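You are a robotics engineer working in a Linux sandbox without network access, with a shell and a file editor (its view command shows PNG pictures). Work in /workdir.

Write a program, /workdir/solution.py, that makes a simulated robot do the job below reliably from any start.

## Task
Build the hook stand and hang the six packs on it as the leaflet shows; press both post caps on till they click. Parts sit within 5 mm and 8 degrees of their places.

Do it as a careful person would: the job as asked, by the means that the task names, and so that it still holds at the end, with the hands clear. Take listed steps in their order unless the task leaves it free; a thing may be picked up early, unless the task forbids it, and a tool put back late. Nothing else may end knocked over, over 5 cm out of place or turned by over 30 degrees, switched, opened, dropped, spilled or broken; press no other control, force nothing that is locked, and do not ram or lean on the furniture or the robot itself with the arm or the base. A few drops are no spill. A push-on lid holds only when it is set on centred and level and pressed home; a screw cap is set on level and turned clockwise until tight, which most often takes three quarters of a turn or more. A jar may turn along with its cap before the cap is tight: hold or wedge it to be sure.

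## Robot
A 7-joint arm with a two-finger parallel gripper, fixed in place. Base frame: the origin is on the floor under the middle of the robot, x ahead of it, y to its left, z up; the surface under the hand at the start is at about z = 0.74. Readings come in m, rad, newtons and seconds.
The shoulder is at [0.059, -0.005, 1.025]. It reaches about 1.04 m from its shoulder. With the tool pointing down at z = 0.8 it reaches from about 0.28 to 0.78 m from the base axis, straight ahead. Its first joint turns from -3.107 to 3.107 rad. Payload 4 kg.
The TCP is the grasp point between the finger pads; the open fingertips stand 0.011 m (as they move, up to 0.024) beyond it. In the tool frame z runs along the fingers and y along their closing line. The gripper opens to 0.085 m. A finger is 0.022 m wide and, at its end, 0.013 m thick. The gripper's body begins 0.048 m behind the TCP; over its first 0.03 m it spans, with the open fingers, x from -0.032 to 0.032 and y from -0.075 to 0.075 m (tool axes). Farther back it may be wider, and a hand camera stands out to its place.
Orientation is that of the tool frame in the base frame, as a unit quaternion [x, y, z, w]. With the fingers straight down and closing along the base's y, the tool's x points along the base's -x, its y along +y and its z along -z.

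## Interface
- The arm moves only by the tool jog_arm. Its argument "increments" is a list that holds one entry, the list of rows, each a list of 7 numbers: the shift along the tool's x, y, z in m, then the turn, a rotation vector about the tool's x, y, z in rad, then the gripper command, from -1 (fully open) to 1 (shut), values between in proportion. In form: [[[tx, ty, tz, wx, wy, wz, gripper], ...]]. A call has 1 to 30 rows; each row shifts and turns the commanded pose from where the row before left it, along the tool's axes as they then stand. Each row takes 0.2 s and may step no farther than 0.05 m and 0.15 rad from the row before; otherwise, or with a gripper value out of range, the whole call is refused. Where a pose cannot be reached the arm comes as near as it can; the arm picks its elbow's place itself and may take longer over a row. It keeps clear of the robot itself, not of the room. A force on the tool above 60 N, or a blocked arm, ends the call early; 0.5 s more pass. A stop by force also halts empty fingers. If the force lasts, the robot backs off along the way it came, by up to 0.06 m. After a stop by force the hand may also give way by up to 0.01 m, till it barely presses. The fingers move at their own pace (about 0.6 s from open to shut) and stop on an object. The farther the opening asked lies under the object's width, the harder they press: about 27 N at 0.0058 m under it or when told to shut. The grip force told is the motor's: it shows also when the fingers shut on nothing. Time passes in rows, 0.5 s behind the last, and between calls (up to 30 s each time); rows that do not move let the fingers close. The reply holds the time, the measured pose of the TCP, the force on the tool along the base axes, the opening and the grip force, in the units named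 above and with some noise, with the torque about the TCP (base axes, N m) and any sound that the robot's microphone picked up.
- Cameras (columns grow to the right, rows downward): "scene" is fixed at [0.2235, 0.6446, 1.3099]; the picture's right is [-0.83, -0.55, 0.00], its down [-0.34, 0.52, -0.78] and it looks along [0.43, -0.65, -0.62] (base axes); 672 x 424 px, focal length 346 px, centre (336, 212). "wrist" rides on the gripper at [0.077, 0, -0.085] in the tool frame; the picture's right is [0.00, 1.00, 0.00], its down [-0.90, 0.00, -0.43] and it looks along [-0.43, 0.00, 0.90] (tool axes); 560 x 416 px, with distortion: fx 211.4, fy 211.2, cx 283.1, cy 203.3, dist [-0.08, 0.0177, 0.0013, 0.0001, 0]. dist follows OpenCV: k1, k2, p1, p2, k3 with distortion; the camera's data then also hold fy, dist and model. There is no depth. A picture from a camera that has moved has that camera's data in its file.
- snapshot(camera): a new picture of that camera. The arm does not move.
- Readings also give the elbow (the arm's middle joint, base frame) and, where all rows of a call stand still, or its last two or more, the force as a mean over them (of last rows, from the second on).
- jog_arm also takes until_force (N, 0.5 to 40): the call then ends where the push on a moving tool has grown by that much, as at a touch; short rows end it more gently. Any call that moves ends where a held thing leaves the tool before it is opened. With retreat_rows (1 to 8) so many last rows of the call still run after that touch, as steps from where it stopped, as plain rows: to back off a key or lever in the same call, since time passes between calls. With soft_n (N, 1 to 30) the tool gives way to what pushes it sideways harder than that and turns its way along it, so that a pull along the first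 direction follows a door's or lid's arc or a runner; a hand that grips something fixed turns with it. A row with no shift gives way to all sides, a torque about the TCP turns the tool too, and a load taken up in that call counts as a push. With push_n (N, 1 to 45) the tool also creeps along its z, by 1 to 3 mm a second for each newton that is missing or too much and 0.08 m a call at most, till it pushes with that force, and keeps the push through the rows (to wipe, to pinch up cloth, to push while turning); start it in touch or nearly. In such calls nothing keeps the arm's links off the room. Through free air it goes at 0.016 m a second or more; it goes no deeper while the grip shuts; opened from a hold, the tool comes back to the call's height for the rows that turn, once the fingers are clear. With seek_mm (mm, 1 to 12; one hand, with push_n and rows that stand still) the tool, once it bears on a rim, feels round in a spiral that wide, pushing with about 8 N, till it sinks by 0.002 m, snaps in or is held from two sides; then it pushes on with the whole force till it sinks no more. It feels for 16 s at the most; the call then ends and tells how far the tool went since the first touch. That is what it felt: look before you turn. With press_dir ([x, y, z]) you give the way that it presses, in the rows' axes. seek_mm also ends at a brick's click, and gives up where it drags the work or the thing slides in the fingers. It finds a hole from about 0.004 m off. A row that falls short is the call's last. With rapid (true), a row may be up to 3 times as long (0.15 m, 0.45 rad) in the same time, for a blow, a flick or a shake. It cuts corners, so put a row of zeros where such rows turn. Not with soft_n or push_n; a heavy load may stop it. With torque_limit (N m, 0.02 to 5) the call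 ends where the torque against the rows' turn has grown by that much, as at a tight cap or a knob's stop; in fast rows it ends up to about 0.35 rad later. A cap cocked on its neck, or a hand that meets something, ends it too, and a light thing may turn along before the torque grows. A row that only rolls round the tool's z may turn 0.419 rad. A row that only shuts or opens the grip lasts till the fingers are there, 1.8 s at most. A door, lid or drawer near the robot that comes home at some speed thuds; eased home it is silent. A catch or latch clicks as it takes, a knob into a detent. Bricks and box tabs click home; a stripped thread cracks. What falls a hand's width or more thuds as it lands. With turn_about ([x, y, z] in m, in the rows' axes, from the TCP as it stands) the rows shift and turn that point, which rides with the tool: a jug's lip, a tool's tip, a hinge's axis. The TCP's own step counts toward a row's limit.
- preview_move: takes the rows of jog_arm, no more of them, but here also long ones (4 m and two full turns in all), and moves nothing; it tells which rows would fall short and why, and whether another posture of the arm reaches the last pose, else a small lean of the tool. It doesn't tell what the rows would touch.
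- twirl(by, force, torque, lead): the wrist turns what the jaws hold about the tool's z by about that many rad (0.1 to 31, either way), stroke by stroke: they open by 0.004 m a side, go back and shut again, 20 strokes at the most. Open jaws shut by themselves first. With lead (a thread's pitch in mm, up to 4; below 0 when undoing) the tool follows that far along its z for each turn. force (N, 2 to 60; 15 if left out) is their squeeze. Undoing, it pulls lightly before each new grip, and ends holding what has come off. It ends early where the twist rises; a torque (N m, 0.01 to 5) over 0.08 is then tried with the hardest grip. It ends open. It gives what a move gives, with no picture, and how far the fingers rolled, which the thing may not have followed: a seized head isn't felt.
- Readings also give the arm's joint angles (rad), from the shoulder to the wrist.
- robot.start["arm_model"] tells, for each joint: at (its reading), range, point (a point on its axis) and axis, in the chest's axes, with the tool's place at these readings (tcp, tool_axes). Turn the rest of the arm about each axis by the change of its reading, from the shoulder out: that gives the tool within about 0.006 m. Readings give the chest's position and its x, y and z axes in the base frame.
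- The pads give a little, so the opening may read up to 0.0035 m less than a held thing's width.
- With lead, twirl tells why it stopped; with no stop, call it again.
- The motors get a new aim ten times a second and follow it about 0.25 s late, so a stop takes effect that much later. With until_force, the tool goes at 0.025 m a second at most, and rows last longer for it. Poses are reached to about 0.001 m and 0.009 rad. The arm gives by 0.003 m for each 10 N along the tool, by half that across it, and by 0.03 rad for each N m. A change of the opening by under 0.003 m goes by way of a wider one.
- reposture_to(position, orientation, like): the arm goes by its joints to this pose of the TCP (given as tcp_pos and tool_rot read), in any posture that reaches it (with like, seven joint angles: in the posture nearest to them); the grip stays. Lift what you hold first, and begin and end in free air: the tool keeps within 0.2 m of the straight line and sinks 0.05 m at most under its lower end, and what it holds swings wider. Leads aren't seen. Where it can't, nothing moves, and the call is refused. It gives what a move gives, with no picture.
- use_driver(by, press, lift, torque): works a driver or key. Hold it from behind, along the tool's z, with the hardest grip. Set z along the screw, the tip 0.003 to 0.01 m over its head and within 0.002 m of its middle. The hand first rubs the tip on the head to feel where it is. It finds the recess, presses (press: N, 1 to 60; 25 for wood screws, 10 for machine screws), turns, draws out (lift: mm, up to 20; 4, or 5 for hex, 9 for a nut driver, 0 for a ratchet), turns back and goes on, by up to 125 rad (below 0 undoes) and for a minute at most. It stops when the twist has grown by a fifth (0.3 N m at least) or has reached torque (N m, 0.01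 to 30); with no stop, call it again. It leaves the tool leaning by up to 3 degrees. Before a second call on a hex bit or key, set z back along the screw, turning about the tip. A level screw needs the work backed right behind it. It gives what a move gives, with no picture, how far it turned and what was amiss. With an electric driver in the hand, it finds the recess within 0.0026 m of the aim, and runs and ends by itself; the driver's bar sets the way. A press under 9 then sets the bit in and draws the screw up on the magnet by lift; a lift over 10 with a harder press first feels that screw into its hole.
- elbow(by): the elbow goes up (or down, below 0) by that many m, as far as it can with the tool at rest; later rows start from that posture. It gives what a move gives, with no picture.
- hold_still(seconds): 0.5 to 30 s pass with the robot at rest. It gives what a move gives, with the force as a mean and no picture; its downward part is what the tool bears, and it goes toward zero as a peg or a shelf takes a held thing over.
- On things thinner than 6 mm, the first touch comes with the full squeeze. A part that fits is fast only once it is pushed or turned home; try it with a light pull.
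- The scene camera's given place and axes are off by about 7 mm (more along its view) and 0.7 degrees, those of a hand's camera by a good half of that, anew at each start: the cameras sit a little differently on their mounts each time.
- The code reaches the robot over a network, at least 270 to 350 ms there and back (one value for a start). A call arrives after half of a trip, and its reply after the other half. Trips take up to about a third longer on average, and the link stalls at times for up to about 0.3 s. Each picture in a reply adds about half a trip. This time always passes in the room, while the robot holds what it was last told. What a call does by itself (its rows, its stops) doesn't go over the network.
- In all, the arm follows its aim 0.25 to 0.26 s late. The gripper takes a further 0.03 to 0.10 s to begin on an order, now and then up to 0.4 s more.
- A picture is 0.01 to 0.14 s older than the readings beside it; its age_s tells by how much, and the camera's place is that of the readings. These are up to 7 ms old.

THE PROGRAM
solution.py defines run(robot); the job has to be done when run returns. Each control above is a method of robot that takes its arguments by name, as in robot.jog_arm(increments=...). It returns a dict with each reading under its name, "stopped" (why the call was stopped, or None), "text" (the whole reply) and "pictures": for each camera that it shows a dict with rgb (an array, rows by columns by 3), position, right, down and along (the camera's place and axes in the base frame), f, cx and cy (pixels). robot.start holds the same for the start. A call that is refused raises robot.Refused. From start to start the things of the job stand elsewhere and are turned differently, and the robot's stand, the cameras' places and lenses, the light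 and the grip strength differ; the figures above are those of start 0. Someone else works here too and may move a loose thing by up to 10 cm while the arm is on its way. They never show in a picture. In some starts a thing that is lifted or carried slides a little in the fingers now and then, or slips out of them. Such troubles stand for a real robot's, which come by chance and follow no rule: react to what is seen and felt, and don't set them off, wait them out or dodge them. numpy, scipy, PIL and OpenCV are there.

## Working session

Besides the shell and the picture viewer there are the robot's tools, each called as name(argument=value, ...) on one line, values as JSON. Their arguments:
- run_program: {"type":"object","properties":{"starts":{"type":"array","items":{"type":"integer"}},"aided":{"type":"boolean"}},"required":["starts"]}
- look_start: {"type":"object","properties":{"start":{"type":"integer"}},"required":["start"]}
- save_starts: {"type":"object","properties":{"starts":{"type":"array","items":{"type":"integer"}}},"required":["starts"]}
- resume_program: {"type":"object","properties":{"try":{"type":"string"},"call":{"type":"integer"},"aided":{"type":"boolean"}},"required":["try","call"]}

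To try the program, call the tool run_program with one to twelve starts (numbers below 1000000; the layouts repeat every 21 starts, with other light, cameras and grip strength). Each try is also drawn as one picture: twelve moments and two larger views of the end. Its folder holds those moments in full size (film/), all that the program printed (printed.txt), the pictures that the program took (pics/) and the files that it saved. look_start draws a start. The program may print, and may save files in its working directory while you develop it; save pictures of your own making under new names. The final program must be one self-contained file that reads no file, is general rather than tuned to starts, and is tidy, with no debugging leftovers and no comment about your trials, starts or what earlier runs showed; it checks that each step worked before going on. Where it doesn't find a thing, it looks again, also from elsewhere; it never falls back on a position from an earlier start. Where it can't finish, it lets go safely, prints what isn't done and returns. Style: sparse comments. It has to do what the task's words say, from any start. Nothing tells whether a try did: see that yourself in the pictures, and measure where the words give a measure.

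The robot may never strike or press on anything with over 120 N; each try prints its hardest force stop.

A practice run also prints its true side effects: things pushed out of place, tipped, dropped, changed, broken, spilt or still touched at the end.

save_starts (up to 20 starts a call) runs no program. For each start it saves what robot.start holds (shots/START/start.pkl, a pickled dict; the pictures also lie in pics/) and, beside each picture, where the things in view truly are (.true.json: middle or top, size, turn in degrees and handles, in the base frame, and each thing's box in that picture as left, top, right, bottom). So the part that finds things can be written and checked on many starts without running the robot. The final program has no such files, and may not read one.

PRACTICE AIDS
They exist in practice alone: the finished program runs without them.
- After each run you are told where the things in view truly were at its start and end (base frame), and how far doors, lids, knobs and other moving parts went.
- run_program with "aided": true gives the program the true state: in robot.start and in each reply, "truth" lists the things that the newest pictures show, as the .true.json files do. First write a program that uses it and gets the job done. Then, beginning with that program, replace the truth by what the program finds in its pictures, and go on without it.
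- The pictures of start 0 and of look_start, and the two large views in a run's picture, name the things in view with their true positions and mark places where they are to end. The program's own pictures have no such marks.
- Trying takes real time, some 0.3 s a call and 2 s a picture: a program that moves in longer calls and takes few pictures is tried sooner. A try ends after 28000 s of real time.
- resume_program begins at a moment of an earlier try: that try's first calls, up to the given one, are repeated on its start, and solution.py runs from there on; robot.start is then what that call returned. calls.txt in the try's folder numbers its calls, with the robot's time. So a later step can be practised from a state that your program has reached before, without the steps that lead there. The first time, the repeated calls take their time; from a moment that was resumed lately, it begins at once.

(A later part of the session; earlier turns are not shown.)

```bash
cd /workdir && cat src/e_world.py src/f_arm.py; cat tmp/harness.py
```

```text
# ---------------------------------------------------------------- keeping clear

class Cloud:
    """Points over a moving body, in small bunches so that far ones are ruled out at once."""

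    def __init__(self, points, size=32):
        bunches = [points]
        while len(bunches[0]) > size:
            order = [b[np.argsort(b[:, np.ptp(b, axis=0).argmax()])] for b in bunches]
            bunches = [half for b in order for half in np.array_split(b, 2)]
        self.points = np.array([b[np.arange(len(bunches[0])) % len(b)] for b in bunches])
        self.centres = self.points.mean(1)
        self.radii = np.linalg.norm(self.points - self.centres[:, None], axis=2).max(1)


CLOUDS = {}


def hand_cloud(opening):
    key = int(round(opening))
    if key not in CLOUDS:
        solids = hand_shape(key).solids
        tips = Shape(solids[0:2] + solids[5:7], step=3, patch=3.5)
        rest = Shape([solids[2], solids[7]] + solids[10:], step=0, patch=7)
        CLOUDS[key] = Cloud(np.r_[tips.edge, tips.skin, rest.skin, rest.corners])
    return CLOUDS[key]


def shape_cloud(shape):
    if shape not in CLOUDS:
        dense = Shape(shape.solids, step=0, patch=5)
        CLOUDS[shape] = Cloud(np.r_[dense.skin, dense.corners])
    return CLOUDS[shape]


def gap(cloud, poses, things, enough=20 * MM):
    """How far the cloud stays from the things (shape, pose) at each of its poses, up to enough."""
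    if len(poses) > 1000:
        return np.concatenate([gap(cloud, some, things, enough) for some in np.array_split(poses, len(poses) // 500)])
    least = np.full(len(poses), enough)
    centres = apply(poses, cloud.centres)
    for shape, T in things:
        near = np.linalg.norm(centres - apply(T, shape.centre), axis=2) - cloud.radii - shape.radius < enough
        i, k = np.nonzero(near)
        if len(i):
            back = inv(T)
            close = shape.depth(apply(back, centres[i, k])).min(1) - cloud.radii[k] < least[i]
            i, k = i[close], k[close]
            for s in range(0, len(i), 400):
                local = apply(back @ poses[i[s:s + 400]], cloud.points[k[s:s + 400]])
                np.minimum.at(least, i[s:s + 400], shape.depth(local.reshape(-1, 3)).reshape(len(local), -1).min(1))
    return least


def arm_gap(joints, things):
    """How far the arm's links stay from the things; joints holds points on its axes."""
    s = np.linspace(0, 1, 7)[:, None]
    points = np.concatenate([joints[:, None, a] * (1 - s) + joints[:, None, b] * s for a, b in ((2, 3), (3, 5), (5, 6))], 1)
    least = np.full(len(points), np.inf)
    for shape, T in things:
        if (np.linalg.norm(points - apply(T, shape.centre), axis=2) < shape.radius + 0.08).any():
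            depth = shape.depth(apply(inv(T), points.reshape(-1, 3))).reshape(len(points), -1)
            least = np.minimum(least, depth.min(1) - 0.05)
    return least


# ---------------------------------------------------------------- the arm

class Trouble(Exception):
    """A step did not go as planned."""


class NoWay(Trouble):
    """The arm cannot get there from where it is."""


MAST = [(bulk(upright(-55, 165, (740, 1700), 78)), np.eye(4))]
COLUMN = MAST + [(bulk(upright(60, 0, (740, 1080), 55), box((-130, 140), 130, (680, 745))), np.eye(4))]
GIVE = 0.3 * MM
WAYS = np.array([Z] + [turn(Z * k * 2 * np.pi / n) @ turn(Y * slant) @ Z
                       for slant, n in ((0.26, 4), (0.52, 8), (0.8, 8)) for k in range(n)])


class Arm:
    def __init__(self, robot, obstacles, clutter, hazard):
        self.robot, self.obstacles, self.clutter, self.hazard = robot, obstacles, clutter, hazard
        self.kin = Kinematics(robot.start)
        self.lens = Lens()
        self.command, self.load, self.clicked, self.bias = -1.0, None, False, np.zeros(3)
        self.note(robot.start)

    def note(self, reply, aim=None):
        """Takes in a reply. aim is the commanded pose, where that is known."""
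        self.reply, self.stopped = reply, reply['stopped']
        self.T = pose(reply['tcp_pos'] + self.bias, Rotation.from_quat(reply['tool_rot']).as_matrix())
        self.q = np.array(reply['joint angles'])
        self.opening = reply['opening'] / MM
        self.force = np.array(reply['contact_force'])
        self.aim = shifted(self.T, -self.force * GIVE) if aim is None or self.stopped else aim
        self.clicked = self.clicked or 'snap' in str(reply.get('heard'))
        if self.load and self.opening < 1:
            self.load = None
            raise Trouble('the part left the fingers')
        return reply

    def jog(self, rows, **options):
        aim = None if 'push_n' in options else functools.reduce(np.matmul, untwist(np.array(rows)), self.aim)
        try:
            self.note(self.robot.jog_arm(increments=[[[*map(float, row), self.command] for row in rows]], **options), aim)
        except self.robot.Refused as refusal:
            raise Trouble(f'a move was refused: {refusal}') from None

    def follow(self, poses, **options):
        """Runs through the poses, one a row; says whether it got to the end."""
        rows = [twist(inv(a) @ b) for a, b in zip([self.aim, *poses], poses)]
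        for k in range(0, len(rows), 30):
            self.jog(rows[k:k + 30], **options)
            if self.stopped:
                return False
        return True

    def line(self, *goals, step=0.025, **options):
        poses = [self.aim]
        for goal in goals:
            far, angle = apart(poses[-1], goal)
            poses += list(between(poses[-1], goal, int(max(far / step, angle / 0.1)) + 1))
        return self.follow(poses[1:], **options)

    def settle(self, goal, points=((0, 0, 0),), within=0.7 * MM):
        """Trims the pose till the given points of the tool are where the goal puts them."""
        for _ in range(2):
            if np.linalg.norm(apply(self.T, points) - apply(goal, points), axis=1).max() < within:
                break
            self.jog([0.7 * twist(inv(self.T) @ goal), np.zeros(6)])

    def ease(self):
        """Gives way to what pushes on the tool."""
        if np.linalg.norm(self.force) > 3:
            self.line(self.T)

    def fingers(self, opening):
        self.command = float(np.clip(1 - opening / 42.5, -1, 1))
        self.jog(np.zeros((1, 6)))

    def pause(self):
        self.note(self.robot.hold_still(seconds=0.5), self.aim)

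    def look(self):
        self.pause()
        pic = Picture(self.robot.snapshot(camera='wrist')['pictures']['wrist'], self.lens, self.opening)
        error = pic.tool[:3, 3] - self.T[:3, 3]
        self.bias, self.T, self.aim = self.bias + error, shifted(self.T, error), shifted(self.aim, error)
        return pic

    def body_gap(self, T, things, enough, opening=None):
        least = gap(hand_cloud(self.opening if opening is None else opening), T, things, enough)
        if self.load:
            least = np.minimum(least, gap(shape_cloud(self.load[0]), T @ self.load[1], things, enough))
        return least

    def room(self, q, enough=20 * MM):
        """The least gap between the room and the arm, the hand and its load, for each set of angles."""
        things = self.obstacles()
        T, joints, _ = self.kin.forward(q)
        return np.minimum(arm_gap(joints, things + MAST), self.body_gap(T, things + COLUMN, enough))

    def sweep(self, a, b):
        return a + np.linspace(0, 1, int(np.abs(b - a) @ [45, 45, 25, 35, 15, 20, 8]) + 3)[:, None] * (b - a)

    def free(self, a, b, margin):
        """Whether the straight join keeps its distance from all that is known and, but for its ends, stays high."""
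        q = self.sweep(a, b)
        T = self.kin.forward(q)[0]
        ends = [(k, np.linalg.norm(T[:, :3, 3] - T[k, :3, 3], axis=1), np.linalg.norm(T[:, :2, 3] - T[k, :2, 3], axis=1))
                for k in (0, -1)]
        over = self.body_gap(T, self.clutter(), 1 * MM)
        if (over < np.minimum.reduce([0 * over] + [over[k] - 10 * MM + 1.0 * aside for k, _, aside in ends])).any():
            return False
        least = self.room(q, margin)
        need = np.minimum.reduce([np.full(len(q), margin)] + [least[k] - 1 * MM + 0.25 * far for k, far, _ in ends])
        return bool((least >= need - 1e-9).all())

    def lifts(self, q):
        """Postures over and behind the one given, and one high in the open."""
        T = self.kin.forward(q[None])[0][0]
        inward = -unit(T[:3, 3] * [1, 1, 0]) * max(np.hypot(*T[:2, 3]) - 0.42, 0)
        poses = np.array([shifted(T, Z * up + inward * share) for up, share in
                          ((0.05, 0), (0.12, 0), (0.2, 0), (0.08, 0.3), (0.16, 0.5), (0.22, 0.9))]
                         + [T @ at(z=-50), shifted(T @ at(z=-70), Z * 0.07)])
        near, reached = self.kin.solve(poses, np.tile(q, (len(poses), 1)), 10, relax=False)
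        return [*near[reached & (np.abs(near - q).max(1) < 1.3)], np.array([heading(T[:3, 3]), 0.1, 0, 1.55, 0, 1.15, q[6]])]

    def escape(self, q):
        """Postures that work their way from q up into the open, found by trial."""
        chain = [q]
        for _ in range(8):
            T, x = self.kin.forward(chain[-1][None])[0][0], RANDOM.normal(size=(40, 6)) * np.repeat([0.03, 0.15], 3)
            near, reached = self.kin.solve(pose(T[:3, 3] + x[:, :3] + 0.02 * Z, turn(x[:, 3:]) @ T[:3, :3]),
                                           chain[-1] + RANDOM.normal(size=(40, 7)) * 0.1, 10, relax=False)
            worth = np.where(reached, 3 * self.room(near, 0.05) + x[:, 2] - 0.03 * self.kin.strain(near), -np.inf)
            chain += itertools.islice((near[k] for k in np.argsort(-worth)[:10] if self.free(chain[-1], near[k], 4 * MM)), 1)
        return chain[1:]

    def link(self, nodes, margin):
        """The shortest chain of free joins from the first of the postures to the second, or None."""
        nodes = np.array(nodes)
        nodes = nodes[(self.room(nodes) > 3 * MM) | (np.arange(len(nodes)) < 2)]
        cost, checked = np.abs(nodes[:, None] - nodes) @ [1, 1, 0.5, 1, 0.3, 0.4, 0.1], set()
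        if self.load:
            s = np.array([0.1, 0.3, 0.5, 0.7, 0.9])[:, None, None, None]
            T = self.kin.forward((nodes[:, None] * s + nodes * (1 - s)).reshape(-1, 7))[0]
            cost *= 1 + self.hazard(apply(T @ self.load[1], self.load[0].centre)).reshape(-1, *cost.shape).mean(0)
        cost += 0.7
        while True:
            far, before = csgraph.dijkstra(cost, indices=1, return_predecessors=True)
            if not np.isfinite(far[0]):
                return None
            chain = [0]
            while chain[-1] != 1:
                chain.append(before[chain[-1]])
            for a, b in zip(chain, chain[1:]):
                if (a, b) not in checked and not self.free(nodes[a], nodes[b], margin):
                    cost[a, b] = cost[b, a] = np.inf
                    break
                checked.add((a, b))
            else:
                return nodes[chain[1:]]

    def route(self, goal):
        nodes = [self.q, goal, *self.lifts(self.q), *self.lifts(goal)]
        for margin, trials in ((25, 0), (10, 0), (10, 1), (4, 1)):
            for q in (self.q, goal) * trials:
                nodes += self.escape(q)
            chain = self.link(nodes, margin * MM)
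            if chain is not None:
                return chain
        raise NoWay('no free way for the arm')

    def swing(self, goal, depth=0):
        """Goes by the joints, in as many stretches as the controller needs to take it straight."""
        T = self.kin.forward(self.sweep(self.q, goal))[0]
        p, middle = T[:, :3, 3], (self.q + goal) / 2
        chord = unit(p[-1] - p[0])
        off = np.linalg.norm(p - p[0] - np.outer(np.clip((p - p[0]) @ chord, 0, np.linalg.norm(p[-1] - p[0])), chord), axis=1)
        if depth > 2 or off.max() < 0.15 and p[:, 2].min() > p[[0, -1], 2].min() - 0.035:
            try:
                self.note(self.robot.reposture_to(position=(p[-1] - self.bias).tolist(), like=goal.tolist(),
                                                  orientation=Rotation.from_matrix(T[-1, :3, :3]).as_quat().tolist()), T[-1])
            except self.robot.Refused:
                if depth > 1:
                    raise NoWay('the arm found no way') from None
            else:
                if self.stopped:
                    raise Trouble('the arm was stopped on its way')
                return
        self.swing(middle, depth + 1)
        self.swing(goal, depth + 1)

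    def travel(self, goal):
        for q in self.route(goal):
            self.swing(q)

    def approach(self, T, q):
        """Travels to the pose T, in a posture like q."""
        near, reached = self.kin.solve(T[None], q[None], 10, relax=False)
        if not reached[0]:
            raise Trouble('a pose is out of reach')
        self.travel(near[0])

    def choose(self, poses, costs, margin=15 * MM):
        """The cheapest of the poses that is reached with room to spare, and its angles."""
        q, cost = self.kin.postures(poses, self.q)
        cost = cost + np.asarray(costs)[:, None]
        order = [k for k in np.argsort(cost, axis=None) if np.isfinite(cost.flat[k])]
        for s in range(0, len(order), 12):
            some = q.reshape(-1, 7)[order[s:s + 12]]
            good = np.nonzero(self.room(some, margin) >= margin)[0]
            if len(good):
                return order[s + good[0]] // q.shape[1], some[good[0]]
        return None, None

    def view(self, target, distance, wish=Z, slant=0.0, roll=None, besides=(), hiders=(), length=0 * X):
        """Takes a picture of target from about that far and from the way wished, unlike the pictures besides.

        Gives None where the camera cannot get there.
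        """
        if not self.load and self.opening < 80 and self.body_gap(self.T[None], self.obstacles(), 10 * MM, 85)[0] > 8 * MM:
            self.fingers(85)
        inward = heading(-target)
        poses, costs = [], []
        for way in WAYS @ turn(Z * inward).T:
            cost = 2.5 * abs(np.arccos(min(way @ unit(wish), 1)) - slant) + 4 * abs(way[:2] @ length[:2])
            cost += sum(4 * np.exp(-(np.linalg.norm(way - unit(pic.T[:3, 3] - target)) / 0.5) ** 2) for pic in besides)
            around = target + 0.012 * np.array([X, -X, Y, -Y, Z])
            cost += sum(3 * shape.blocks(apply(inv(T), target + way * distance), apply(inv(T), around)).mean() for shape, T in hiders)
            for spin, scale in itertools.product(np.arange(-3, 5) * np.pi / 4, (1, 1.25, 1.6)):
                yaw = (inward if roll is None else roll) + spin
                poses.append(pose(target + way * distance * scale, axes_from(-way, np.array([-np.sin(yaw), np.cos(yaw), 0]))))
                costs.append(cost + (0.2 if roll is None else 1.0) * abs(spin) + 3 * (scale - 1))
        poses = np.array(poses) @ rot(X, -0.1) @ inv(MOUNT)
        costs = np.array(costs) + 60 * np.maximum(-self.body_gap(poses, self.clutter(), 1 * MM), 0)
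        for _ in range(4):
            k, q = self.choose(poses, costs, 22 * MM)
            if k is None:
                break
            try:
                self.travel(q)
                return self.look()
            except NoWay:
                costs[np.linalg.norm(poses[:, :3, 3] - poses[k, :3, 3], axis=1) < 0.06] += 10
        note('no view', target)  #dbg
        return None


import pickle, time, traceback
_LOG, _CALLS, _EVENTS, _run = None, [], [], run
NAME={'base':'hook stand base','post':'stand post','bar':'notched bar','cap':'post cap','hook':'display hook','sign':'header sign','blue':'rim block pack','orange':'drain powder pack','green':'camphor tablet pack'}
def _fmt(v):
    if isinstance(v,np.ndarray): return '['+' '.join(f'{x:.1f}' if np.abs(v).max()>1.5 else f'{x:.3f}' for x in v.ravel())+']'
    if isinstance(v,(float,np.floating)): return f'{v:.2f}'
    return str(v).replace('\n',' | ')
def note(*a,part=None,dump=None):
    extra=''; last=_CALLS[-1][2] if _CALLS else {}
    if part is not None and last.get('truth') is not None:
        c=apply(part[1],part[0].kind.body.centre); ts=[t for t in last['truth'] if t['name']==NAME[part[0].kind.name]]
        if ts:
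            t=min(ts,key=lambda t:np.linalg.norm(c-t['centre'])); e=(c-t['centre'])*1000
            extra=f" <err {e[0]:.1f},{e[1]:.1f},{e[2]:.1f} t{np.arccos(np.clip(part[1][2,2],-1,1))/DEG:.0f}/{t['tilt']:.0f}>"
    j=_JOB[0] if _JOB else None
    if j is not None:
        _EVENTS.append(dict(what=a[0],call=len(_CALLS),fix=j.arm.lens.fix,gain=j.arm.lens.gain,stand=j.stand,top=j.top,tray=j.tray,board=j.board,leaflet=j.leaflet,
            parts=[(p.kind.name,p.T,j.slots.index(p.slot) if p.slot else None,p is j.held,p.last) for p in j.parts],load=j.arm.load and j.arm.load[1],T=j.arm.T.copy(),q=j.arm.q,
            part=part and (part[0].kind.name,part[1],j.parts.index(part[0]) if part[0] in j.parts else None)))
    if _LOG: print(len(_CALLS),f"{_now():.0f}s",f'c{time.process_time():.0f}',f'w{(time.time()-_T0)/60:.0f}',*map(_fmt,a),extra,file=_LOG,flush=True)
_JOB=[]; _N=[0]; _T0=time.time(); _LIMIT=55
_init=Job.__init__
def _init2(self,robot): _init(self,robot); _JOB[:]=[self]
Job.__init__=_init2
import random
_ODDS={'post':.6,'bar':.3,'cap':.45,'hook':.45,'pack':.4,'sign':.4}
_WANT={k for k,p in _ODDS.items() if random.SystemRandom().random()<p}
def _stage(r,k):
    j=_JOB[0]; R=random.SystemRandom()
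    if not (j.held and j.arm.load): return
    name=j.held.kind.name; name=name if name in _ODDS else 'pack'
    if name not in _WANT or R.random()>(0.6 if name in ('bar','sign') else 0.3): return
    q=j.arm.q+R.uniform(.1,.8)*(np.array(k['like'])-j.arm.q); T=j.arm.kin.forward(q[None])[0][0]
    try: r.reposture_to(position=T[:3,3].tolist(),like=q.tolist(),orientation=Rotation.from_matrix(T[:3,:3]).as_quat().tolist())
    except r.Refused: return
    _WANT.discard(name); note('STAGED',name,apply(inv(j.tray),T[:3,3])*1000)
    r.jog_arm(increments=[[[0.0]*6+[float(np.clip(1-(j.arm.opening+25)/42.5,-1,1))]]*4])
    return r.jog_arm(increments=[[[0.0]*6+[1.0]]])
class _Rec:
    def __init__(s,r): s.r,s.start,s.Refused=r,r.start,r.Refused
    def __getattr__(s,name):
        def call(**k):
            if time.time()-_T0>_LIMIT*60: raise RuntimeError('wall clock')
            try: out=name=='reposture_to' and _stage(s.r,k) or getattr(s.r,name)(**k)
            except s.Refused as e:
                _CALLS.append((name,k,dict(refused=str(e),time_s=_CALLS[-1][2].get('time_s',0) if _CALLS else 0))); raise
            keep=dict(out); keep['pictures']={c:{**p,'rgb':cv2.imencode('.png',np.ascontiguousarray(p['rgb']))[1]} for c,p in (out.get('pictures') or {}).items()}
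            if keep['pictures']:
                with open(f'pics{_N[0]//60}.bin','ab') as f: pickle.dump((len(_CALLS),keep['pictures']),f)
                _N[0]+=1; keep['pictures']={}
            _CALLS.append((name,k,keep))
            if out.get('heard') and 'snap' not in str(out['heard']) or out.get('stopped') and 'as much as was asked' not in out['stopped']: note('!!',name,out.get('heard'),out.get('stopped'))
            return out
        return call
def run(robot):
    global _LOG
    _LOG=open('log.txt','w')
    try: _run(_Rec(robot))
    except Exception: traceback.print_exc(file=_LOG); print(traceback.format_exc()[-200:])
    finally:
        import resource; note('end','MB',resource.getrusage(0).ru_maxrss//1024); _LOG.flush()
        b=pickle.dumps(dict(start=dict(robot.start),calls=_CALLS,events=_EVENTS))
        for k in range(0,len(b),30000000): open(f'rec{k//30000000}.part','wb').write(b[k:k+30000000])
def _now(): return max([c[2].get('time_s',0) for c in _CALLS[-3:]]+[0])
```

```bash
cd /workdir && cat src/c_x_find.py; cat tmp/dev.py; cat tmp/lr.sh
```

```text
# ---------------------------------------------------------------- finding things

def tilted(axis, *degrees):
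    return [rot(axis, d * DEG) for d in degrees]


class Kind:
    """A sort of thing: its body, its outlines and coloured areas, and the ways in which it may rest."""

    def __init__(self, name, body, edges, areas=None, rests=(np.eye(4),), twins=(), turns=24, flat=False, spots=None):
        self.name, self.body, self.edges, self.rests, self.flat = name, body, edges, rests, flat
        self.twins = np.array([np.eye(4), *twins])
        self.some_twins = self.twins[::len(self.twins) // 8 or 1]
        self.areas = []
        for shape, colour in areas or edges:
            shown = np.nonzero(shape.tint > 0)[0]
            some = shown[::len(shown) // 130 + 1]
            self.areas.append((shape.skin[some], shape.skin_area[some] * shape.tint[some, None] * len(shown) / len(some), colour))
        self.resting = self._resting(rests, turns)
        self.arms = np.linalg.norm(np.cross((body.corners - body.centre)[:, None], np.eye(3)), axis=2).max(0)
        size = np.ptp(body.corners, axis=0)
        self.length = np.eye(3)[size.argmax()] * (size.max() > 1.8 * np.median(size))
        middle = pose(edges[0][0].centre)
        flips = middle @ rot(X, np.arange(1 + (name in ('post', 'bar', 'cap', 'sign'))) * np.pi) @ inv(middle)
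        self.mistaken = flips[:, None] @ pose(np.outer([0, *range(-78, 79, 6)], self.length) * MM)
        self.loose = (8, 8, 0.1, 0.02, 0.02, 3) if flat else (4, 4, 4, *np.clip(6 * MM / self.arms / DEG, 2, 12))
        self.spots = self.areas[0][0][::len(self.areas[0][0]) // 20 + 1] if spots is None else np.array(spots) * MM

    def aligned(self, T, like):
        """Of the poses that look the same as T, the one nearest to like."""
        if len(self.twins) > 2:
            return pose(T[:3, 3], axes_from(T[:3, 2], like[:3, 0]))
        return min((T @ twin for twin in self.twins), key=lambda A: apart(A, like)[1])

    def off(self, T, goal):
        """How far the middle of the thing at T is from the goal, and how far it is turned."""
        middle = pose(self.body.centre)
        return apart(self.aligned(T, goal) @ middle, goal @ middle)

    def overlaps(self, A, B):
        return np.mean(self.body.depth(apply(inv(B) @ A, shape_cloud(self.body).points.reshape(-1, 3))).min(1) < 2 * MM) > 0.25

    def _resting(self, rests, turns):
        poses, ways = [], []
        for (way, rest), lift in itertools.product(enumerate(rests), (0,) if self.flat else (0, 8 * MM)):
            alike = sum(abs((rest @ twin @ inv(rest))[2, 2] - 1) < 1e-6 for twin in self.twins)
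            for k in range(-(-turns // alike)):
                T = rot(Z, k * 2 * np.pi / turns) @ rest @ pose(-self.body.centre)
                T[2, 3] += lift - apply(T, self.body.corners)[:, 2].min()
                poses.append(T), ways.append(way)
        return np.array(poses), np.array(ways)


HALF_TURN = [rot(Z, np.pi)]
ROUND = tilted(Z, *range(15, 360, 15))
KINDS = {kind.name: kind for kind in [
    Kind('base', BASE, [(BASE, 'dark'), (STRIP, 'yellow')], [(STRIP, 'yellow'), (PLATE_FACE, 'slate')], turns=48, flat=True),
    Kind('tray', TRAY, [(TRAY_FACE, 'wood')], twins=HALF_TURN, flat=True),
    Kind('board', BOARD, [(BOARD_FACE, 'wood')], twins=HALF_TURN, flat=True),
    Kind('leaflet', LEAFLET, [(PANEL, 'dark')], [(PANEL, 'dark'), (MARGIN, 'paper')], flat=True),
    Kind('post', POST, [(POST, 'chrome')], rests=tilted(X, 0, 90), twins=ROUND, turns=48,
         spots=[(0, 0, z) for z in range(5, 190, 12)]),
    Kind('bar', BAR, [(BAR, 'dark')], rests=tilted(X, 0, 90, 180), twins=HALF_TURN, turns=72,
         spots=[(x, 0, z) for x in np.linspace(-128, 128, 11) for z in (8, 20)]),
    Kind('cap', CAP, [(CAP, 'red')], rests=tilted(X, 0, 90, 180), twins=ROUND, turns=8),
    Kind('hook', HOOK, [(HOOK, 'chrome')], turns=48,
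         rests=[rot(X, 0.06), rot(X, 0.24) @ rot(Y, np.pi)] + tilted(Y, 90, -90),
         spots=[ROD[0] + s * (ROD[1] - ROD[0]) for s in np.linspace(0.1, 1, 11)] + [(ROD[1] + ROD[2]) / 2]
         + [(x, 0, z) for x in (-5, 5) for z in (22, 36)]),
    Kind('sign', SIGN, [(SIGN_FACE, 'yellow')], None, tilted(X, 0, 90), HALF_TURN, 36),
    *[Kind(colour, PACK, [(PACK, colour)], [(PACK, colour), (PRINT, colour + ' print')],
           tilted(X, 0, 25, 50, 85) + tilted(Y, 90), HALF_TURN, 16)
      for colour in ('blue', 'orange', 'green')]]}


class Judge:
    """Marks poses of a kind by how well its colours fill its outline in the pictures; about 1 at best."""

    def __init__(self, kind, pics, others, floors=()):
        self.kind, self.pics, self.others, self.floors = kind, pics, others, floors
        self.images = {}

    def image(self, pic, colour):
        if (pic, colour) not in self.images:
            self.images[pic, colour] = pic.evidence(colour) * blank_out(pic, self.others)
        return self.images[pic, colour]

    def cover(self, poses, pics):
        score, whole, centre = np.zeros(len(poses)), 0.0, self.kind.body.centre
        for (points, areas, colour), pic in itertools.product(self.kind.areas, pics):
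            rel = inv(pic.T) @ poses
            eye = inv(rel)[:, :3, 3] - centre
            shown = np.maximum(eye @ areas.T - (areas * (points - centre)).sum(1), 0) / (eye ** 2).sum(1, keepdims=True)
            uv = pic.project(*np.swapaxes(rel[:, :3].astype(np.float32) @ np.c_[points, np.ones(len(points))].T.astype(np.float32), 0, 1))
            score += (shown * pic.sample(self.image(pic, colour), uv)).sum(1)
            whole += shown[0] @ (0.05 + pic.sample(np.abs(self.image(pic, colour)), uv[0]))
        return score / whole

    def polish(self, T, pics, spread=1.0):
        """Jiggles the pose T towards the best cover."""
        body, loose = self.kind.body, not self.kind.flat
        shift, spins = max(6 * MM, 0.09 * body.radius), np.clip(0.012 / self.kind.arms, 0.08, 0.3)
        sigma = np.r_[shift, shift, 5 * MM * loose, spins * [loose, loose, 1]] * spread
        T = T @ pose(body.centre)
        for _ in range(7):
            x = RANDOM.normal(size=(80, 6)) * sigma
            x[0] = 0
            poses = pose(T[:3, 3] + x[:, :3], T[:3, :3] @ turn(x[:, 3:])) @ pose(-body.centre)
            sunk = np.maximum(TABLE - 1 * MM - (poses[:, 2, :3] @ body.corners.T).min(1) - poses[:, 2, 3], 0)
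            poses[:, 2, 3] += sunk
            x[:, 2] += sunk
            best = x[np.argsort(-self.cover(poses, pics))[:8]]
            step = best.mean(0)
            T = pose(T[:3, 3] + step[:3], T[:3, :3] @ turn(step[3:]))
            sigma = (0.35 * sigma + 0.5 * np.sqrt(best.var(0) + 0.5 * step ** 2)) * (sigma > 0)
        return T @ pose(-body.centre)

    def ground(self, T, within=15 * MM):
        """The low corners of the thing at T, and how far they are above what lies under them."""
        points = apply(T, self.kind.body.corners)
        gaps = points[:, 2] - TABLE
        for shape, F in self.floors:
            gaps = np.minimum(gaps, (np.abs(apply(inv(F), points)) - shape.solids[0].corners.max(0)).max(1))
        return points[gaps < within], gaps[gaps < within]

    def fit(self, T, pics, reach=0, loose=None, pivot=None):
        kind = self.kind
        frame = T @ pose(kind.body.centre if pivot is None else pivot)
        return fit(kind.edges, T, pics, loose or kind.loose, frame, self.others, None if kind.flat else self.ground, reach)

    def mark(self, T, share, pics):
        """From 0 to 1. A standing post mirrors the bench, so its colour tells nothing; few things lie upside down."""
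        if not share or self.kind.name == 'post' and T[2, 2] > 0.9:
            return 0.7 * share
        return share * soft(self.cover(T[None], pics)[0], 0.2, 1.1) * (0.85 if T[2, 2] < -0.7 else 1)

    def trim(self, T, pics, **options):
        """The pose that the edges give near T, and its mark."""
        found = [self.fit(T, pics, reach, **options) for reach in (0, 10)]
        return max(((T, self.mark(T, share, pics)) for T, share in found), key=lambda f: f[1])

    def refine(self, poses, pics):
        """The best pose that rough ones lead to, and its mark. It is also tried shifted lengthwise and end for end."""
        poses = np.array([self.polish(T, pics) for T in poses])
        cover = self.cover(poses, pics)
        found = [max((self.trim(T, pics) for T in poses[cover >= cover.max() - 0.12]), key=lambda f: f[1])]
        for flipped, slides in enumerate(found[0][0] @ self.kind.mistaken):
            k = self.cover(slides, pics).argmax()
            if k or flipped:
                found.append(self.trim(slides[k], pics))
        return max(found, key=lambda f: f[1])

    def shoulder(self, T):
        """How plainly a post at T shows a step where its shoulder would be."""
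        axis, steps = apply(T, np.outer(SHOULDER + np.arange(-12, 13), Z) * MM), []
        for pic in self.pics:
            side = unit(np.cross(axis - pic.T[:3, 3], T[:3, 2]))
            uv = pic.pixels(axis + side * np.arange(-6, 7)[:, None, None] * MM)
            strip = pic.sample(pic.contrast(None), uv)
            steps.append(np.abs(strip[:, 2:] - strip[:, :-2]).mean((0, 2)).max() * pic.sample(pic.clear, uv).min())
        return np.sqrt(steps).sum()

    def lengthwise(self, T):
        """Finds the ends of a post that lies along T, and which is which."""
        poses = (T @ self.kind.mistaken).reshape(-1, 4, 4)
        scores = 0.5 * self.cover(poses, self.pics) + [self.fit(A, self.pics)[1] + 0.02 * self.shoulder(A) for A in poses]
        return self.trim(poses[scores.argmax()], self.pics)

    def near(self, point, yaw=np.eye(4), ways=3):
        """The best pose of a thing that rests on about that point in one of its usual ways, and its mark."""
        pics = facing(self.pics, point + Z * 0.02, 5)
        if not pics:
            return pose(point), 0.0
        poses, rests = self.kind.resting
        shifts = np.r_[[0 * X], rot(Z, np.arange(6) * np.pi / 3)[:, :3, 0], 2 * rot(Z, np.arange(6) * np.pi / 3 + 0.5)[:, :3, 0]]
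        shifts = shifts[:max(1, 2000 // len(poses))] * 0.16 * self.kind.body.radius
        poses = pose((shifts + point)[:, None]) @ yaw @ poses
        poses, rests = poses.reshape(-1, 4, 4), np.tile(rests, len(shifts))
        cover = self.cover(poses, pics)
        if cover.max() < -0.25:
            return poses[0], 0.0
        order = np.argsort(-cover)
        firsts = order[np.sort(np.unique(rests[order], return_index=True)[1])[:ways]]
        return self.refine(poses[firsts[cover[firsts] >= cover.max() - 0.25]], pics)

    def propped(self, point, props):
        """Like near, for a thing that leans in any way on the props (shape, pose)."""
        def best(poses, count, sunk):
            poses = poses[np.argsort(-self.cover(poses, pics))[:20 * count]]
            return poses[np.argsort(gap(shape_cloud(body), poses, props) < -sunk, kind='stable')[:count]]

        pics, body = facing(self.pics, point + Z * 0.02, 4), self.kind.body
        if not pics:
            return pose(point), 0.0
        poses = pose(R=Rotation.random(4000, RANDOM).as_matrix()) @ pose(-body.centre)
        x = RANDOM.normal(size=(len(poses), 3)) * 0.3 * body.radius
        x[:, 2] = np.abs(x[:, 2]) / 3 - apply(poses, body.corners)[..., 2].min(1)
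        poses = np.array([self.polish(T, pics, 2) for T in best(pose(point + x) @ poses, 12, 8 * MM)])
        T, mark = self.refine(best(poses, 4, 8 * MM), pics)
        return T, mark * (1 if gap(shape_cloud(body), T[None], props)[0] > -4 * MM else 0.5)

    def spots(self, area, count):
        """Places in the area where the kind's colour shows, the likeliest first."""
        kind = self.kind
        images = [self.image(pic, kind.areas[0][2]) for pic in self.pics]
        levels, rim = {}, int(kind.body.radius / area.cell) + 2
        best = np.full(area.size, -np.inf, np.float32)
        for T in kind.resting[0]:
            total = np.zeros(area.size, np.float32)
            for x, y, z in apply(T, kind.spots):
                h, i, j = np.abs(HEIGHTS - z).argmin(), rim + round(x / area.cell), rim + round(y / area.cell)
                if h not in levels:
                    levels[h] = np.pad(cv2.GaussianBlur(area.level(HEIGHTS[h], self.pics, images), (0, 0), 0.7), rim,
                                       constant_values=-0.5)
                total += levels[h][i:i + area.size[0], j:j + area.size[1]]
            np.maximum(best, total / len(kind.spots), out=best)
        best = cv2.GaussianBlur(best, (0, 0), 0.06 * kind.body.radius / area.cell) if kind.areas[0][2] != 'chrome' else best
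        reach = int(np.clip(kind.body.radius * 0.4, 0.01, 0.03) / area.cell)
        peaks = np.argwhere((best == ndimage.maximum_filter(best, 2 * reach + 1)) & (best > -0.65))
        return [area.point(i, j) for i, j in peaks[np.argsort(-best[tuple(peaks.T)])[:count]]]

    def search(self, area, tries, count=1, props=()):
        """Things of the kind in the area as (pose, mark), the surest first; it ends at count sure ones."""
        found, kept = [], []
        for point in self.spots(area, tries):
            found.append(self.near(point, pose(R=area.F[:3, :3])))
            if props and found[-1][1] < 0.5:
                found.append(self.propped(point, props))
            kept = []
            for T, mark in sorted(found, key=lambda f: -f[1]):
                if area.holds(apply(T, self.kind.body.centre)) and not any(self.kind.overlaps(T, other) for other, _ in kept):
                    kept.append((T, mark))
            if sum(mark > 0.45 for _, mark in kept) >= count:
                break
        return kept


def blank_out(pic, things):
    """0 where the things (shape, pose) show in the picture, 1 elsewhere."""
    mask = np.ones(pic.raw.shape[:2], np.float32)
    for shape, T in things:
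        for solid in shape.solids:
            uv = pic.pixels(apply(T, solid.outline))
            uv = uv[np.abs(uv).max(1) < 2000]
            if len(uv) > 2:
                outline = cv2.convexHull(uv.round().astype(np.int32))
                cv2.fillConvexPoly(mask, outline, 0)
                cv2.polylines(mask, [outline], True, 0, 2)
    return mask


class Area:
    """A level rectangle, x by y in the frame F, as a grid of cells."""

    def __init__(self, F, x, y, cell=3 * MM):
        self.F, self.cell, (self.corner, self.far) = F, cell, np.array([x, y]).T
        self.size = tuple(int(np.ceil((b - a) / cell / 8)) * 8 for a, b in (x, y))

    def holds(self, point):
        p = apply(inv(self.F), point)[:2]
        return bool(((p > self.corner) & (p < self.far)).all())

    def point(self, i, j, height=0.0):
        x, y, z = np.broadcast_arrays(self.corner[0] + i * self.cell, self.corner[1] + j * self.cell, height)
        return np.stack([x, y, z], -1) @ self.F[:3, :3].T + self.F[:3, 3]

    def points(self, every):
        return self.point(*np.mgrid[:self.size[0]:every, :self.size[1]:every].reshape(2, -1))

    def level(self, height, pics, images):
        """The mean of what the images show at that height over each cell; near pictures count more."""
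        total, weight = 0.0, 0.5
        coarse = self.point(*np.mgrid[-4.5:self.size[0] + 4:8, -4.5:self.size[1] + 4:8], height)
        for pic, image in zip(pics, images):
            near = 1 / np.linalg.norm(coarse - pic.T[:3, 3], axis=2, keepdims=True)
            maps = cv2.resize(np.dstack([pic.pixels(coarse), near]).astype(np.float32), None, fx=8, fy=8)[8:-8, 8:-8]
            uv = np.ascontiguousarray(maps[..., :2])
            total = total + maps[..., 2] * cv2.remap(image, uv, None, cv2.INTER_LINEAR)
            weight = weight + maps[..., 2] * cv2.remap(pic.clear, uv, None, cv2.INTER_LINEAR)
        return total / weight


HEIGHTS = np.array([4, 9, 14, 20, 27, 36, 47, 60, 75, 92, 120, 160, 210]) * MM


def facing(pics, point, count):
    """The nearest few pictures that show the point."""
    around = point + 0.03 * np.array([0 * X, X, -X, Y, -Y, Z, 2 * Z])
    worth = [pic.sample(pic.clear, pic.pixels(around)).mean() ** 2 / np.linalg.norm(pic.T[:3, 3] - point) for pic in pics]
    return [pics[k] for k in np.argsort(worth)[::-1][:count] if worth[k] > 0.3]
import sys,glob,pickle,json,time,os
import numpy as np,cv2
for f in sorted(glob.glob('/workdir/src/*.py')): exec(compile(open(f).read(),f,'exec'))
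BASE_LOOKS=[(BASE,'dark'),(STRIP,'yellow')]
def tpose(t,shape):
    R=rot(Z,t['yaw']*DEG); return pose(t['centre'])@R@pose(-shape.centre)
def load(run):
    d=pickle.load(open(glob.glob(f'/workdir/runs/{run}/data.pkl')[0],'rb'))
    L=Lens(); P=[Picture(x['pic'],L,x['opening']*1000) for x in d['data']]
    ms=np.array([twist(inv(MOUNT)@inv(x['tool'])@p.given) for x,p in zip(d['data'],P)]); L.mount=MOUNT@untwist(ms.mean(0)); L.ms=ms
    return d,L,P
def draw(im,pic,shape,T,s=1,col=(255,0,255),colour=None,off=(0,0)):
    pts,sl,o,st=edge_matches(shape,colour,T,pic,2)
    for (u,v),q in zip((pic.pixels(pts)+.5-off)*s-.5,st): cv2.circle(im,(int(u*16),int(v*16)),12,col if q>.1 else (0,255,255),-1,16,4)
def wire(im,pic,solids,T,s=1,col=(255,0,255),off=(0,0)):
    for so in solids:
        for a,b,n,m in so.edges:
            if n@m>0.9: continue
            uv=(pic.pixels(apply(T,np.linspace(a,b,8)))+.5-off)*s-.5; uv=uv[(np.abs(uv)<4000).all(1)]
            if len(uv)>1: cv2.polylines(im,[(uv*16).astype(np.int32)],False,col,1,16,4)
def big(pic,s): return cv2.resize(pic.raw,None,fx=s,fy=s,interpolation=cv2.INTER_CUBIC)
def crop(pic,items,size=400,pad=1.3,wires=False,gamma=1):
    sh,T=items[0][:2]; uv=pic.pixels(apply(T,sh.corners)); uv=uv[(np.abs(uv)<2000).all(1)]
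    if not len(uv): return np.zeros((size,size,3),np.uint8)
    c=(uv.min(0)+uv.max(0))/2; w=min(max(np.ptp(uv,axis=0).max()*pad,30),560); s=size/w; off=c-w/2
    im=cv2.warpAffine(pic.raw,np.array([[s,0,(.5-off[0])*s-.5],[0,s,(.5-off[1])*s-.5]]),(size,size),flags=cv2.INTER_CUBIC)
    if gamma!=1: im=(255*(im/255.)**gamma).astype(np.uint8)
    for it in items:
        if wires or not hasattr(it[0],'edge'): wire(im,pic,it[0].solids,it[1],s,off=off)
        else: draw(im,pic,it[0],it[1],s,colour=it[2] if len(it)>2 else None,off=off)
    return im
def tile(ims,n,f='/workdir/tmp/a.png'):
    h=max(i.shape[0] for i in ims); w=max(i.shape[1] for i in ims); M=np.zeros((-(-len(ims)//n)*h,n*w,3),np.uint8)
    for k,i in enumerate(ims): M[k//n*h:k//n*h+i.shape[0],k%n*w:k%n*w+i.shape[1]]=i
    cv2.imwrite(f,M[:,:,::-1])
def fpic(f,L=None,op=85):
    j=json.load(open(f.replace('.png','.json'))); j['rgb']=cv2.imread(f)[:,:,::-1]; return Picture(j,L or Lens(),op)
np.set_printoptions(suppress=True,precision=3,linewidth=170)
RUNS=(0,1,2,3,5,7,10,14,15,17,18,20)
def things(d):
    th={}
    for tl in [d['truth']]+[x['truth'] for x in d['data']]:
        for t in tl:
            for k in th:
                if k[0]==t['name'] and np.linalg.norm(np.array(k[1])-t['centre'])<0.006: break
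            else: th[t['name'],tuple(t['centre'])]=t
    return list(th.values())
COL={'rim block pack':'blue','drain powder pack':'orange','camphor tablet pack':'green'}
def prep(n,cal=True):
    d,L,P=load(f'007_start{n}'); th=things(d)
    B=[tpose(t,BASE) for t in th if 'base' in t['name']][0]
    balance(L,P,Area(dict(pickle.load(open(f'/workdir/tmp/found{n}.pkl','rb')))['tray'],(-0.2, 0.18), (-0.76, -0.12)).points(3))
    f=f'/workdir/tmp/fix{n}.pkl'
    if cal:
        if not os.path.exists(f):
            B,=calibrate(L,[(BASE_LOOKS,B)],[p for p in P if np.linalg.norm(p.T[:3,3]-B[:3,3])<.56]); pickle.dump((L.fix,B),open(f,'wb'))
        L.fix,B=pickle.load(open(f,'rb'))
    return d,L,P,th,B
NAME={'base':'hook stand base','post':'stand post','bar':'notched bar','cap':'post cap','hook':'display hook','sign':'header sign',**{v:k for k,v in COL.items()}}
def err(kind,T,th):
    c=apply(T,kind.body.centre); ts=[t for t in th if t['name']==NAME[kind.name]]
    if not ts: return '?'
    t=min(ts,key=lambda t:np.linalg.norm(c-t['centre'])); e=(c-t['centre'])*1000
    if np.linalg.norm(e)>40: return 'FALSE'+str((c*1000).round().astype(int))
    return f"{e[0]:.0f},{e[1]:.0f},{e[2]:.0f} t{np.arccos(np.clip(T[2,2],-1,1))/DEG:.0f}/{t['tilt']:.0f}"
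def zoom(p,c,mm,size,img=None):
    uv=p.pixels(np.array([c]))[0]; w=211*mm*MM/np.linalg.norm(p.T[:3,3]-c); s=size/w; off=uv-w/2
    img=np.clip(p.raw*p.lens.gain,0,255).astype(np.uint8) if img is None else img
    return cv2.warpAffine(img,np.array([[s,0,(.5-off[0])*s-.5],[0,s,(.5-off[1])*s-.5]]),(size,size),flags=cv2.INTER_CUBIC),s,off
note=lambda *a,**k:None
class Rec:
    def __init__(s,run):
        s.d=pickle.loads(b''.join(open(f,'rb').read() for f in sorted(glob.glob(f'/workdir/runs/{run}/rec*.p[ak]*')))); s.calls,s.events=s.d['calls'],s.d['events']
        for f in glob.glob(f'/workdir/runs/{run}/pics*.bin'):
            with open(f,'rb') as h, contextlib.suppress(EOFError):
                while True: k,p=pickle.load(h); s.calls[k][2]['pictures']=p
        s.snaps=[k+1 for k,c in enumerate(s.calls) if c[0]=='snapshot']; s.L=Lens(); s.cache={}
        e=s.events[-1]; s.L.fix,s.L.gain=e['fix'],e['gain']
    def pic(s,k):
        if k not in s.cache:
            r=s.calls[k-1][2]; p=dict(list(r['pictures'].values())[0]); p['rgb']=cv2.imdecode(p['rgb'],1)
            s.cache[k]=Picture(p,s.L,s.calls[k-2][2].get('opening',.085)*1000); s.cache[k].truth=r.get('truth'); s.cache[k].k=k
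        return s.cache[k]
    def before(s,call,n): return [s.pic(k) for k in s.snaps if k<=call][-n:]
    def ev(s,what,name=None): return [e for e in s.events if e['what']==what and (name is None or e['part'] and e['part'][0]==name)]
    def th(s,pics=None): return things(dict(truth=[],data=[dict(truth=p.truth or []) for p in pics or [s.pic(k) for k in s.snaps[:16]]]))
def col(p): return np.clip(p.raw*p.lens.gain,0,255).astype(np.uint8)
def restore(R,e):
    class F: start=R.d['start']; Refused=RuntimeError
    j=Job(F); j.arm.lens=R.L; R.L.fix,R.L.gain=e['fix'],e['gain']
    j.top=e.get("top",e["stand"]); j.stand,j.tray,j.board,j.leaflet=e['stand'],e['tray'],e['board'],e['leaflet']; j.set_fixtures()
    for name,T,s,h,*l in e['parts']:
        p=Part(KINDS[name],T,last=l[0] if l else None); j.parts.append(p)
        if s is not None: p.slot=j.slots[s]; p.slot.part=p; p.slot.done=True
        if h: j.held=p; j.arm.load=e['load'] if e['load'] is None else (p.kind.body,e['load'])
    j.arm.T,j.arm.q=e['T'],np.array(e['q']); j.arm.opening=[c[2]['opening'] for c in R.calls[:e['call']] if 'opening' in c[2]][-1]*1000
    return j
def calls(R,a,b,F=np.eye(4)):
    for k in range(a,b+1):
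        n,kw,r=R.calls[k-1]
        if 'tcp_pos' not in r: print(k,n,r.get('refused','')); continue
        T=inv(F)@pose(r['tcp_pos'],Rotation.from_quat(r['tool_rot']).as_matrix())
        print(k,n[:6],len(kw['increments'][0]) if 'increments' in kw else '',{a:b for a,b in kw.items() if a not in('increments','position','orientation','like','press_dir','seconds')} or '',f"{r['time_s']:.0f}s",(T[:3,3]*1000).round(1),'z',T[:3,2].round(2),'x',T[:3,0].round(2),'F',r['contact_force'],'op',round(r['opening']*1000,1),(r['stopped'] or '')[:40],r.get('heard') or '')
def tr(R,k,name):
    return [(np.round(np.array(t['centre'])*1000).tolist(),t['tilt'],t['yaw']) for t in R.calls[k-1][2].get('truth') or [] if t['name']==NAME[name]]
#!/bin/bash
# lr.sh run a b [width]
awk -v a=$2 -v b=$3 '($1+0>=a && $1+0<=b) || ($1+0==0 && p) {print; p=1; next} {p=0}' /workdir/runs/$1/log.txt | sed 's/stopped in row \([0-9]*\): the force on the tool changed[^[]*/STOP\1 /; s/ c[0-9]* w[0-9]*//; s/\(\.[0-9]\)[0-9][0-9]\([] ]\)/\1\2/g' | cut -c1-${4:-150}
```

```bash
cd /workdir && tmp/lr.sh 017_start112 70 360 130 | head -90; tail -qn1 runs/017_*/log.txt
```

```text
71 195s pick post 1 0.62 [1.0 11.3] [0.5 0.8 0.4 2.3 -2.1 40.6]  <err -1.8,-0.2,0.4 t0/0>
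76 204s grip None 16 15.80 31.00 [-0.2 -0.2 0.7] [0.4 -0.3 -0.7 -2.4 -5.5 -1.8] 
79 208s in hand 0.66 0.66 [-0.1 0.0 25.0 -0.5 -8.0 -0.0]  <err -1.6,0.0,0.7 t1/0>
81 213s !! reposture_to thud None 
82 214s !! reposture_to None the held thing left the tool; the commanded pose is now the measured one 
82 214s TROUBLE the part left the fingers the held thing left the tool; the commanded pose is now the measured one 
92 230s inspect post 0.19 0.00 0.19 0.12  <err 6.4,-52.1,0.0 t9/0>
98 242s candidate post 0.45 [0.2 -0.5 0.8]  <err 38.3,22.8,-18.9 t129/0>
106 257s inspect post 0.00 0.00 0.00 0.08  <err 46.5,10.4,0.1 t0/0>
106 257s candidate post 0.40 [0.1 -0.4 0.7]  <err 3.1,43.5,8.8 t27/0>
112 269s inspect post 0.21 0.00 0.23 0.05  <err 16.5,25.9,-5.1 t24/0>
112 269s candidate post 0.35 [0.1 -0.3 0.7]  <err -10.5,66.3,-3.5 t21/0>
120 283s inspect post 0.20 0.00 0.00 0.04  <err -9.9,61.5,-4.9 t24/0>
129 310s candidate post 0.29 [0.2 -0.4 0.7]  <err 39.8,11.5,0.2 t21/0>
136 331s inspect post 0.27 0.00 0.26 0.05  <err 42.0,15.9,-3.0 t20/0>
136 331s candidate post 0.17 [0.1 -0.4 0.7]  <err 64.6,16.7,0.2 t2/0>
149 365s candidate post 0.21 [0.1 -0.4 0.7]  <err 48.5,13.7,18.6 t6/0>
156 390s inspect post 0.21 0.19 0.28 0.13  <err 43.6,12.3,-0.9 t14/0>
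156 390s candidate post 0.16 [0.4 -0.5 0.7]  <err 242.9,24.8,-0.7 t1/0>
156 390s candidate post 0.12 [0.0 -0.4 0.7]  <err 18.1,42.3,-2.6 t54/0>
163 407s candidate post 0.26 [0.1 -0.2 0.7]  <err -4.1,248.2,1.6 t6/0>
169 422s inspect post 0.14 0.00 0.17 0.12  <err 10.2,245.4,-7.7 t5/0>
175 440s candidate post 0.25 [0.1 -0.1 0.7]  <err 39.6,300.0,-8.1 t2/0>
181 462s inspect post 0.07 0.00 0.15 0.11  <err 60.5,308.7,-11.9 t22/0>
181 462s candidate post 0.12 [0.1 -0.1 0.7]  <err 36.8,314.8,-4.6 t17/0>
181 462s candidate post 0.06 [0.2 -0.5 0.7]  <err 98.8,56.6,-88.3 t91/0>
187 475s candidate post 0.14 [0.0 -0.6 0.7]  <err -80.4,-123.1,-94.4 t90/0>
193 491s candidate post 0.34 [0.1 -0.5 0.7]  <err -1.3,-1.0,3.5 t0/0>
200 505s inspect post 0.47  <err -0.9,-0.4,0.0 t0/0>
200 505s review 
200 505s --- a post 
208 524s inspect post 0.42  <err -2.1,-1.0,0.0 t0/0>
208 524s neighbour post 0.46 0.87  <err -2.6,-2.1,0.1 t1/0>
208 524s neighbour sign 0.84 2.16  <err -0.9,-0.2,-0.4 t1/0>
208 524s neighbour bar 0.75 0.48  <err -1.3,-0.7,0.2 t0/0>
208 524s plan post 3.30 0 False 76 0.13 
214 546s pick post 0 0.65 [0.4 10.5] [-0.1 1.2 0.1 5.9 -2.9 -1.9]  <err -2.6,-0.5,0.1 t0/0>
219 554s grip None 16 15.60 31.00 [-0.2 0.3 0.8] [-0.3 0.6 0.3 -0.1 -4.5 -1.0] 
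220 557s TROUBLE no free way for the arm None 
227 578s review 
227 578s --- a post 
236 597s inspect post 0.42  <err -1.5,-0.3,0.0 t0/0>
236 597s neighbour post 0.34 0.82  <err -1.7,-0.7,0.3 t1/0>
236 597s neighbour sign 0.86 2.18  <err -0.8,-0.2,-0.4 t1/0>
236 597s neighbour bar 0.75 0.47  <err -1.3,-0.9,0.3 t0/0>
236 597s plan post 3.26 0 False 76 0.09 
242 623s pick post 0 0.66 [0.6 1.9] [0.1 -0.2 -0.2 -1.3 3.4 -8.5]  <err -1.9,-0.4,-0.2 t0/0>
246 630s grip None 16 15.60 30.40 [-0.4 0.1 -0.3] [0.4 0.2 0.0 -2.8 -0.1 -2.3] 
247 632s TROUBLE no free way for the arm None 
254 654s review 
254 654s --- a post 
263 673s inspect post 0.38  <err -2.1,-0.6,0.0 t0/0>
263 673s neighbour post 0.40 0.69  <err -1.5,-0.7,-0.0 t0/0>
263 673s neighbour sign 0.86 1.60  <err -0.9,-0.2,0.2 t1/0>
263 673s neighbour bar 0.81 0.16  <err -1.5,-0.8,0.6 t2/0>
263 673s plan post 3.29 0 False 76 0.13 
267 694s pick post 0 0.61 [0.5 9.8] [1.3 -0.1 0.4 0.7 -9.0 4.8]  <err -1.9,-1.1,0.4 t1/0>
272 702s grip None 16 15.40 30.80 [0.0 0.5 0.8] [0.1 0.1 0.5 1.0 1.7 0.8] 
273 705s TROUBLE no free way for the arm None 
280 727s review 
280 727s --- a post 
289 746s inspect post 0.38  <err -2.1,-0.3,0.0 t0/0>
289 746s neighbour post 0.38 0.37  <err -1.7,-1.4,0.5 t1/0>
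289 746s neighbour sign 0.86 2.07  <err -0.8,-0.1,-0.3 t1/0>
289 746s neighbour bar 0.77 0.52  <err -1.2,-0.7,0.2 t0/0>
289 746s plan post 3.25 0 False 76 0.09 
295 770s pick post 0 0.72 [0.4 5.0] [-0.4 0.2 0.1 1.3 2.4 1.3]  <err -1.9,-0.3,0.2 t0/0>
300 778s grip None 16 16.10 30.40 [-0.5 0.6 0.3] [-0.3 -0.4 -0.2 7.2 -0.5 3.8] 
301 781s TROUBLE no free way for the arm None 
308 802s review 
308 802s --- a post 
317 821s inspect post 0.39  <err -2.7,-1.4,0.0 t0/0>
317 821s neighbour post 0.40 0.96  <err -2.2,-1.6,0.0 t0/0>
317 821s neighbour sign 0.84 2.01  <err -0.8,-0.3,-0.3 t1/0>
317 821s neighbour bar 0.76 0.52  <err -1.2,-0.9,0.2 t0/0>
317 821s plan post 3.25 0 False 76 0.09 
322 844s pick post 0 0.59 [0.2 6.5] [1.5 -1.0 -0.0 -7.1 -9.0 -3.0]  <err -3.4,-1.3,-0.0 t1/0>
326 852s grip None 16 15.80 31.00 [0.2 -0.6 -0.5] [0.5 -0.5 0.1 0.4 2.8 0.7] 
327 854s TROUBLE no free way for the arm None 
334 876s review 
334 876s --- a post 
343 896s inspect post 0.40  <err -2.0,-0.3,0.0 t0/0>
343 896s neighbour post 0.35 0.38  <err -1.9,-0.8,0.3 t1/0>
343 896s neighbour sign 0.85 2.11  <err -0.8,-0.2,-0.4 t1/0>
343 896s neighbour bar 0.75 0.55  <err -1.3,-0.9,0.2 t0/0>
343 896s plan post 3.30 1 False 76 0.13 
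349 919s pick post 1 0.72 [0.4 2.7] [-0.3 -0.7 -0.2 -5.0 -0.5 3.2]  <err -1.6,-0.2,-0.2 t0/0>
352 925s grip None 16 16.20 30.80 [0.2 0.6 0.5] [-0.2 -0.3 -0.4 -1.6 1.2 0.9] 
353 928s TROUBLE no free way for the arm None 
360 949s review 
871 1938s c223 w27 end MB 278 
1012 2203s c202 w30 end MB 285 
839 1906s c188 w27 end MB 280 
1711 4427s c758 w55 end MB 305 
1779 4655s c697 w55 end MB 332 
902 2002s c173 w27 end MB 282 
1022 2209s c225 w31 end MB 280 
974 2099s c189 w28 end MB 284 
897 2035s c168 w27 end MB 274 
920 2154s c216 w31 end MB 280 
1072 2387s c228 w32 end MB 285 
909 2051s c179 w29 end MB 283 
```

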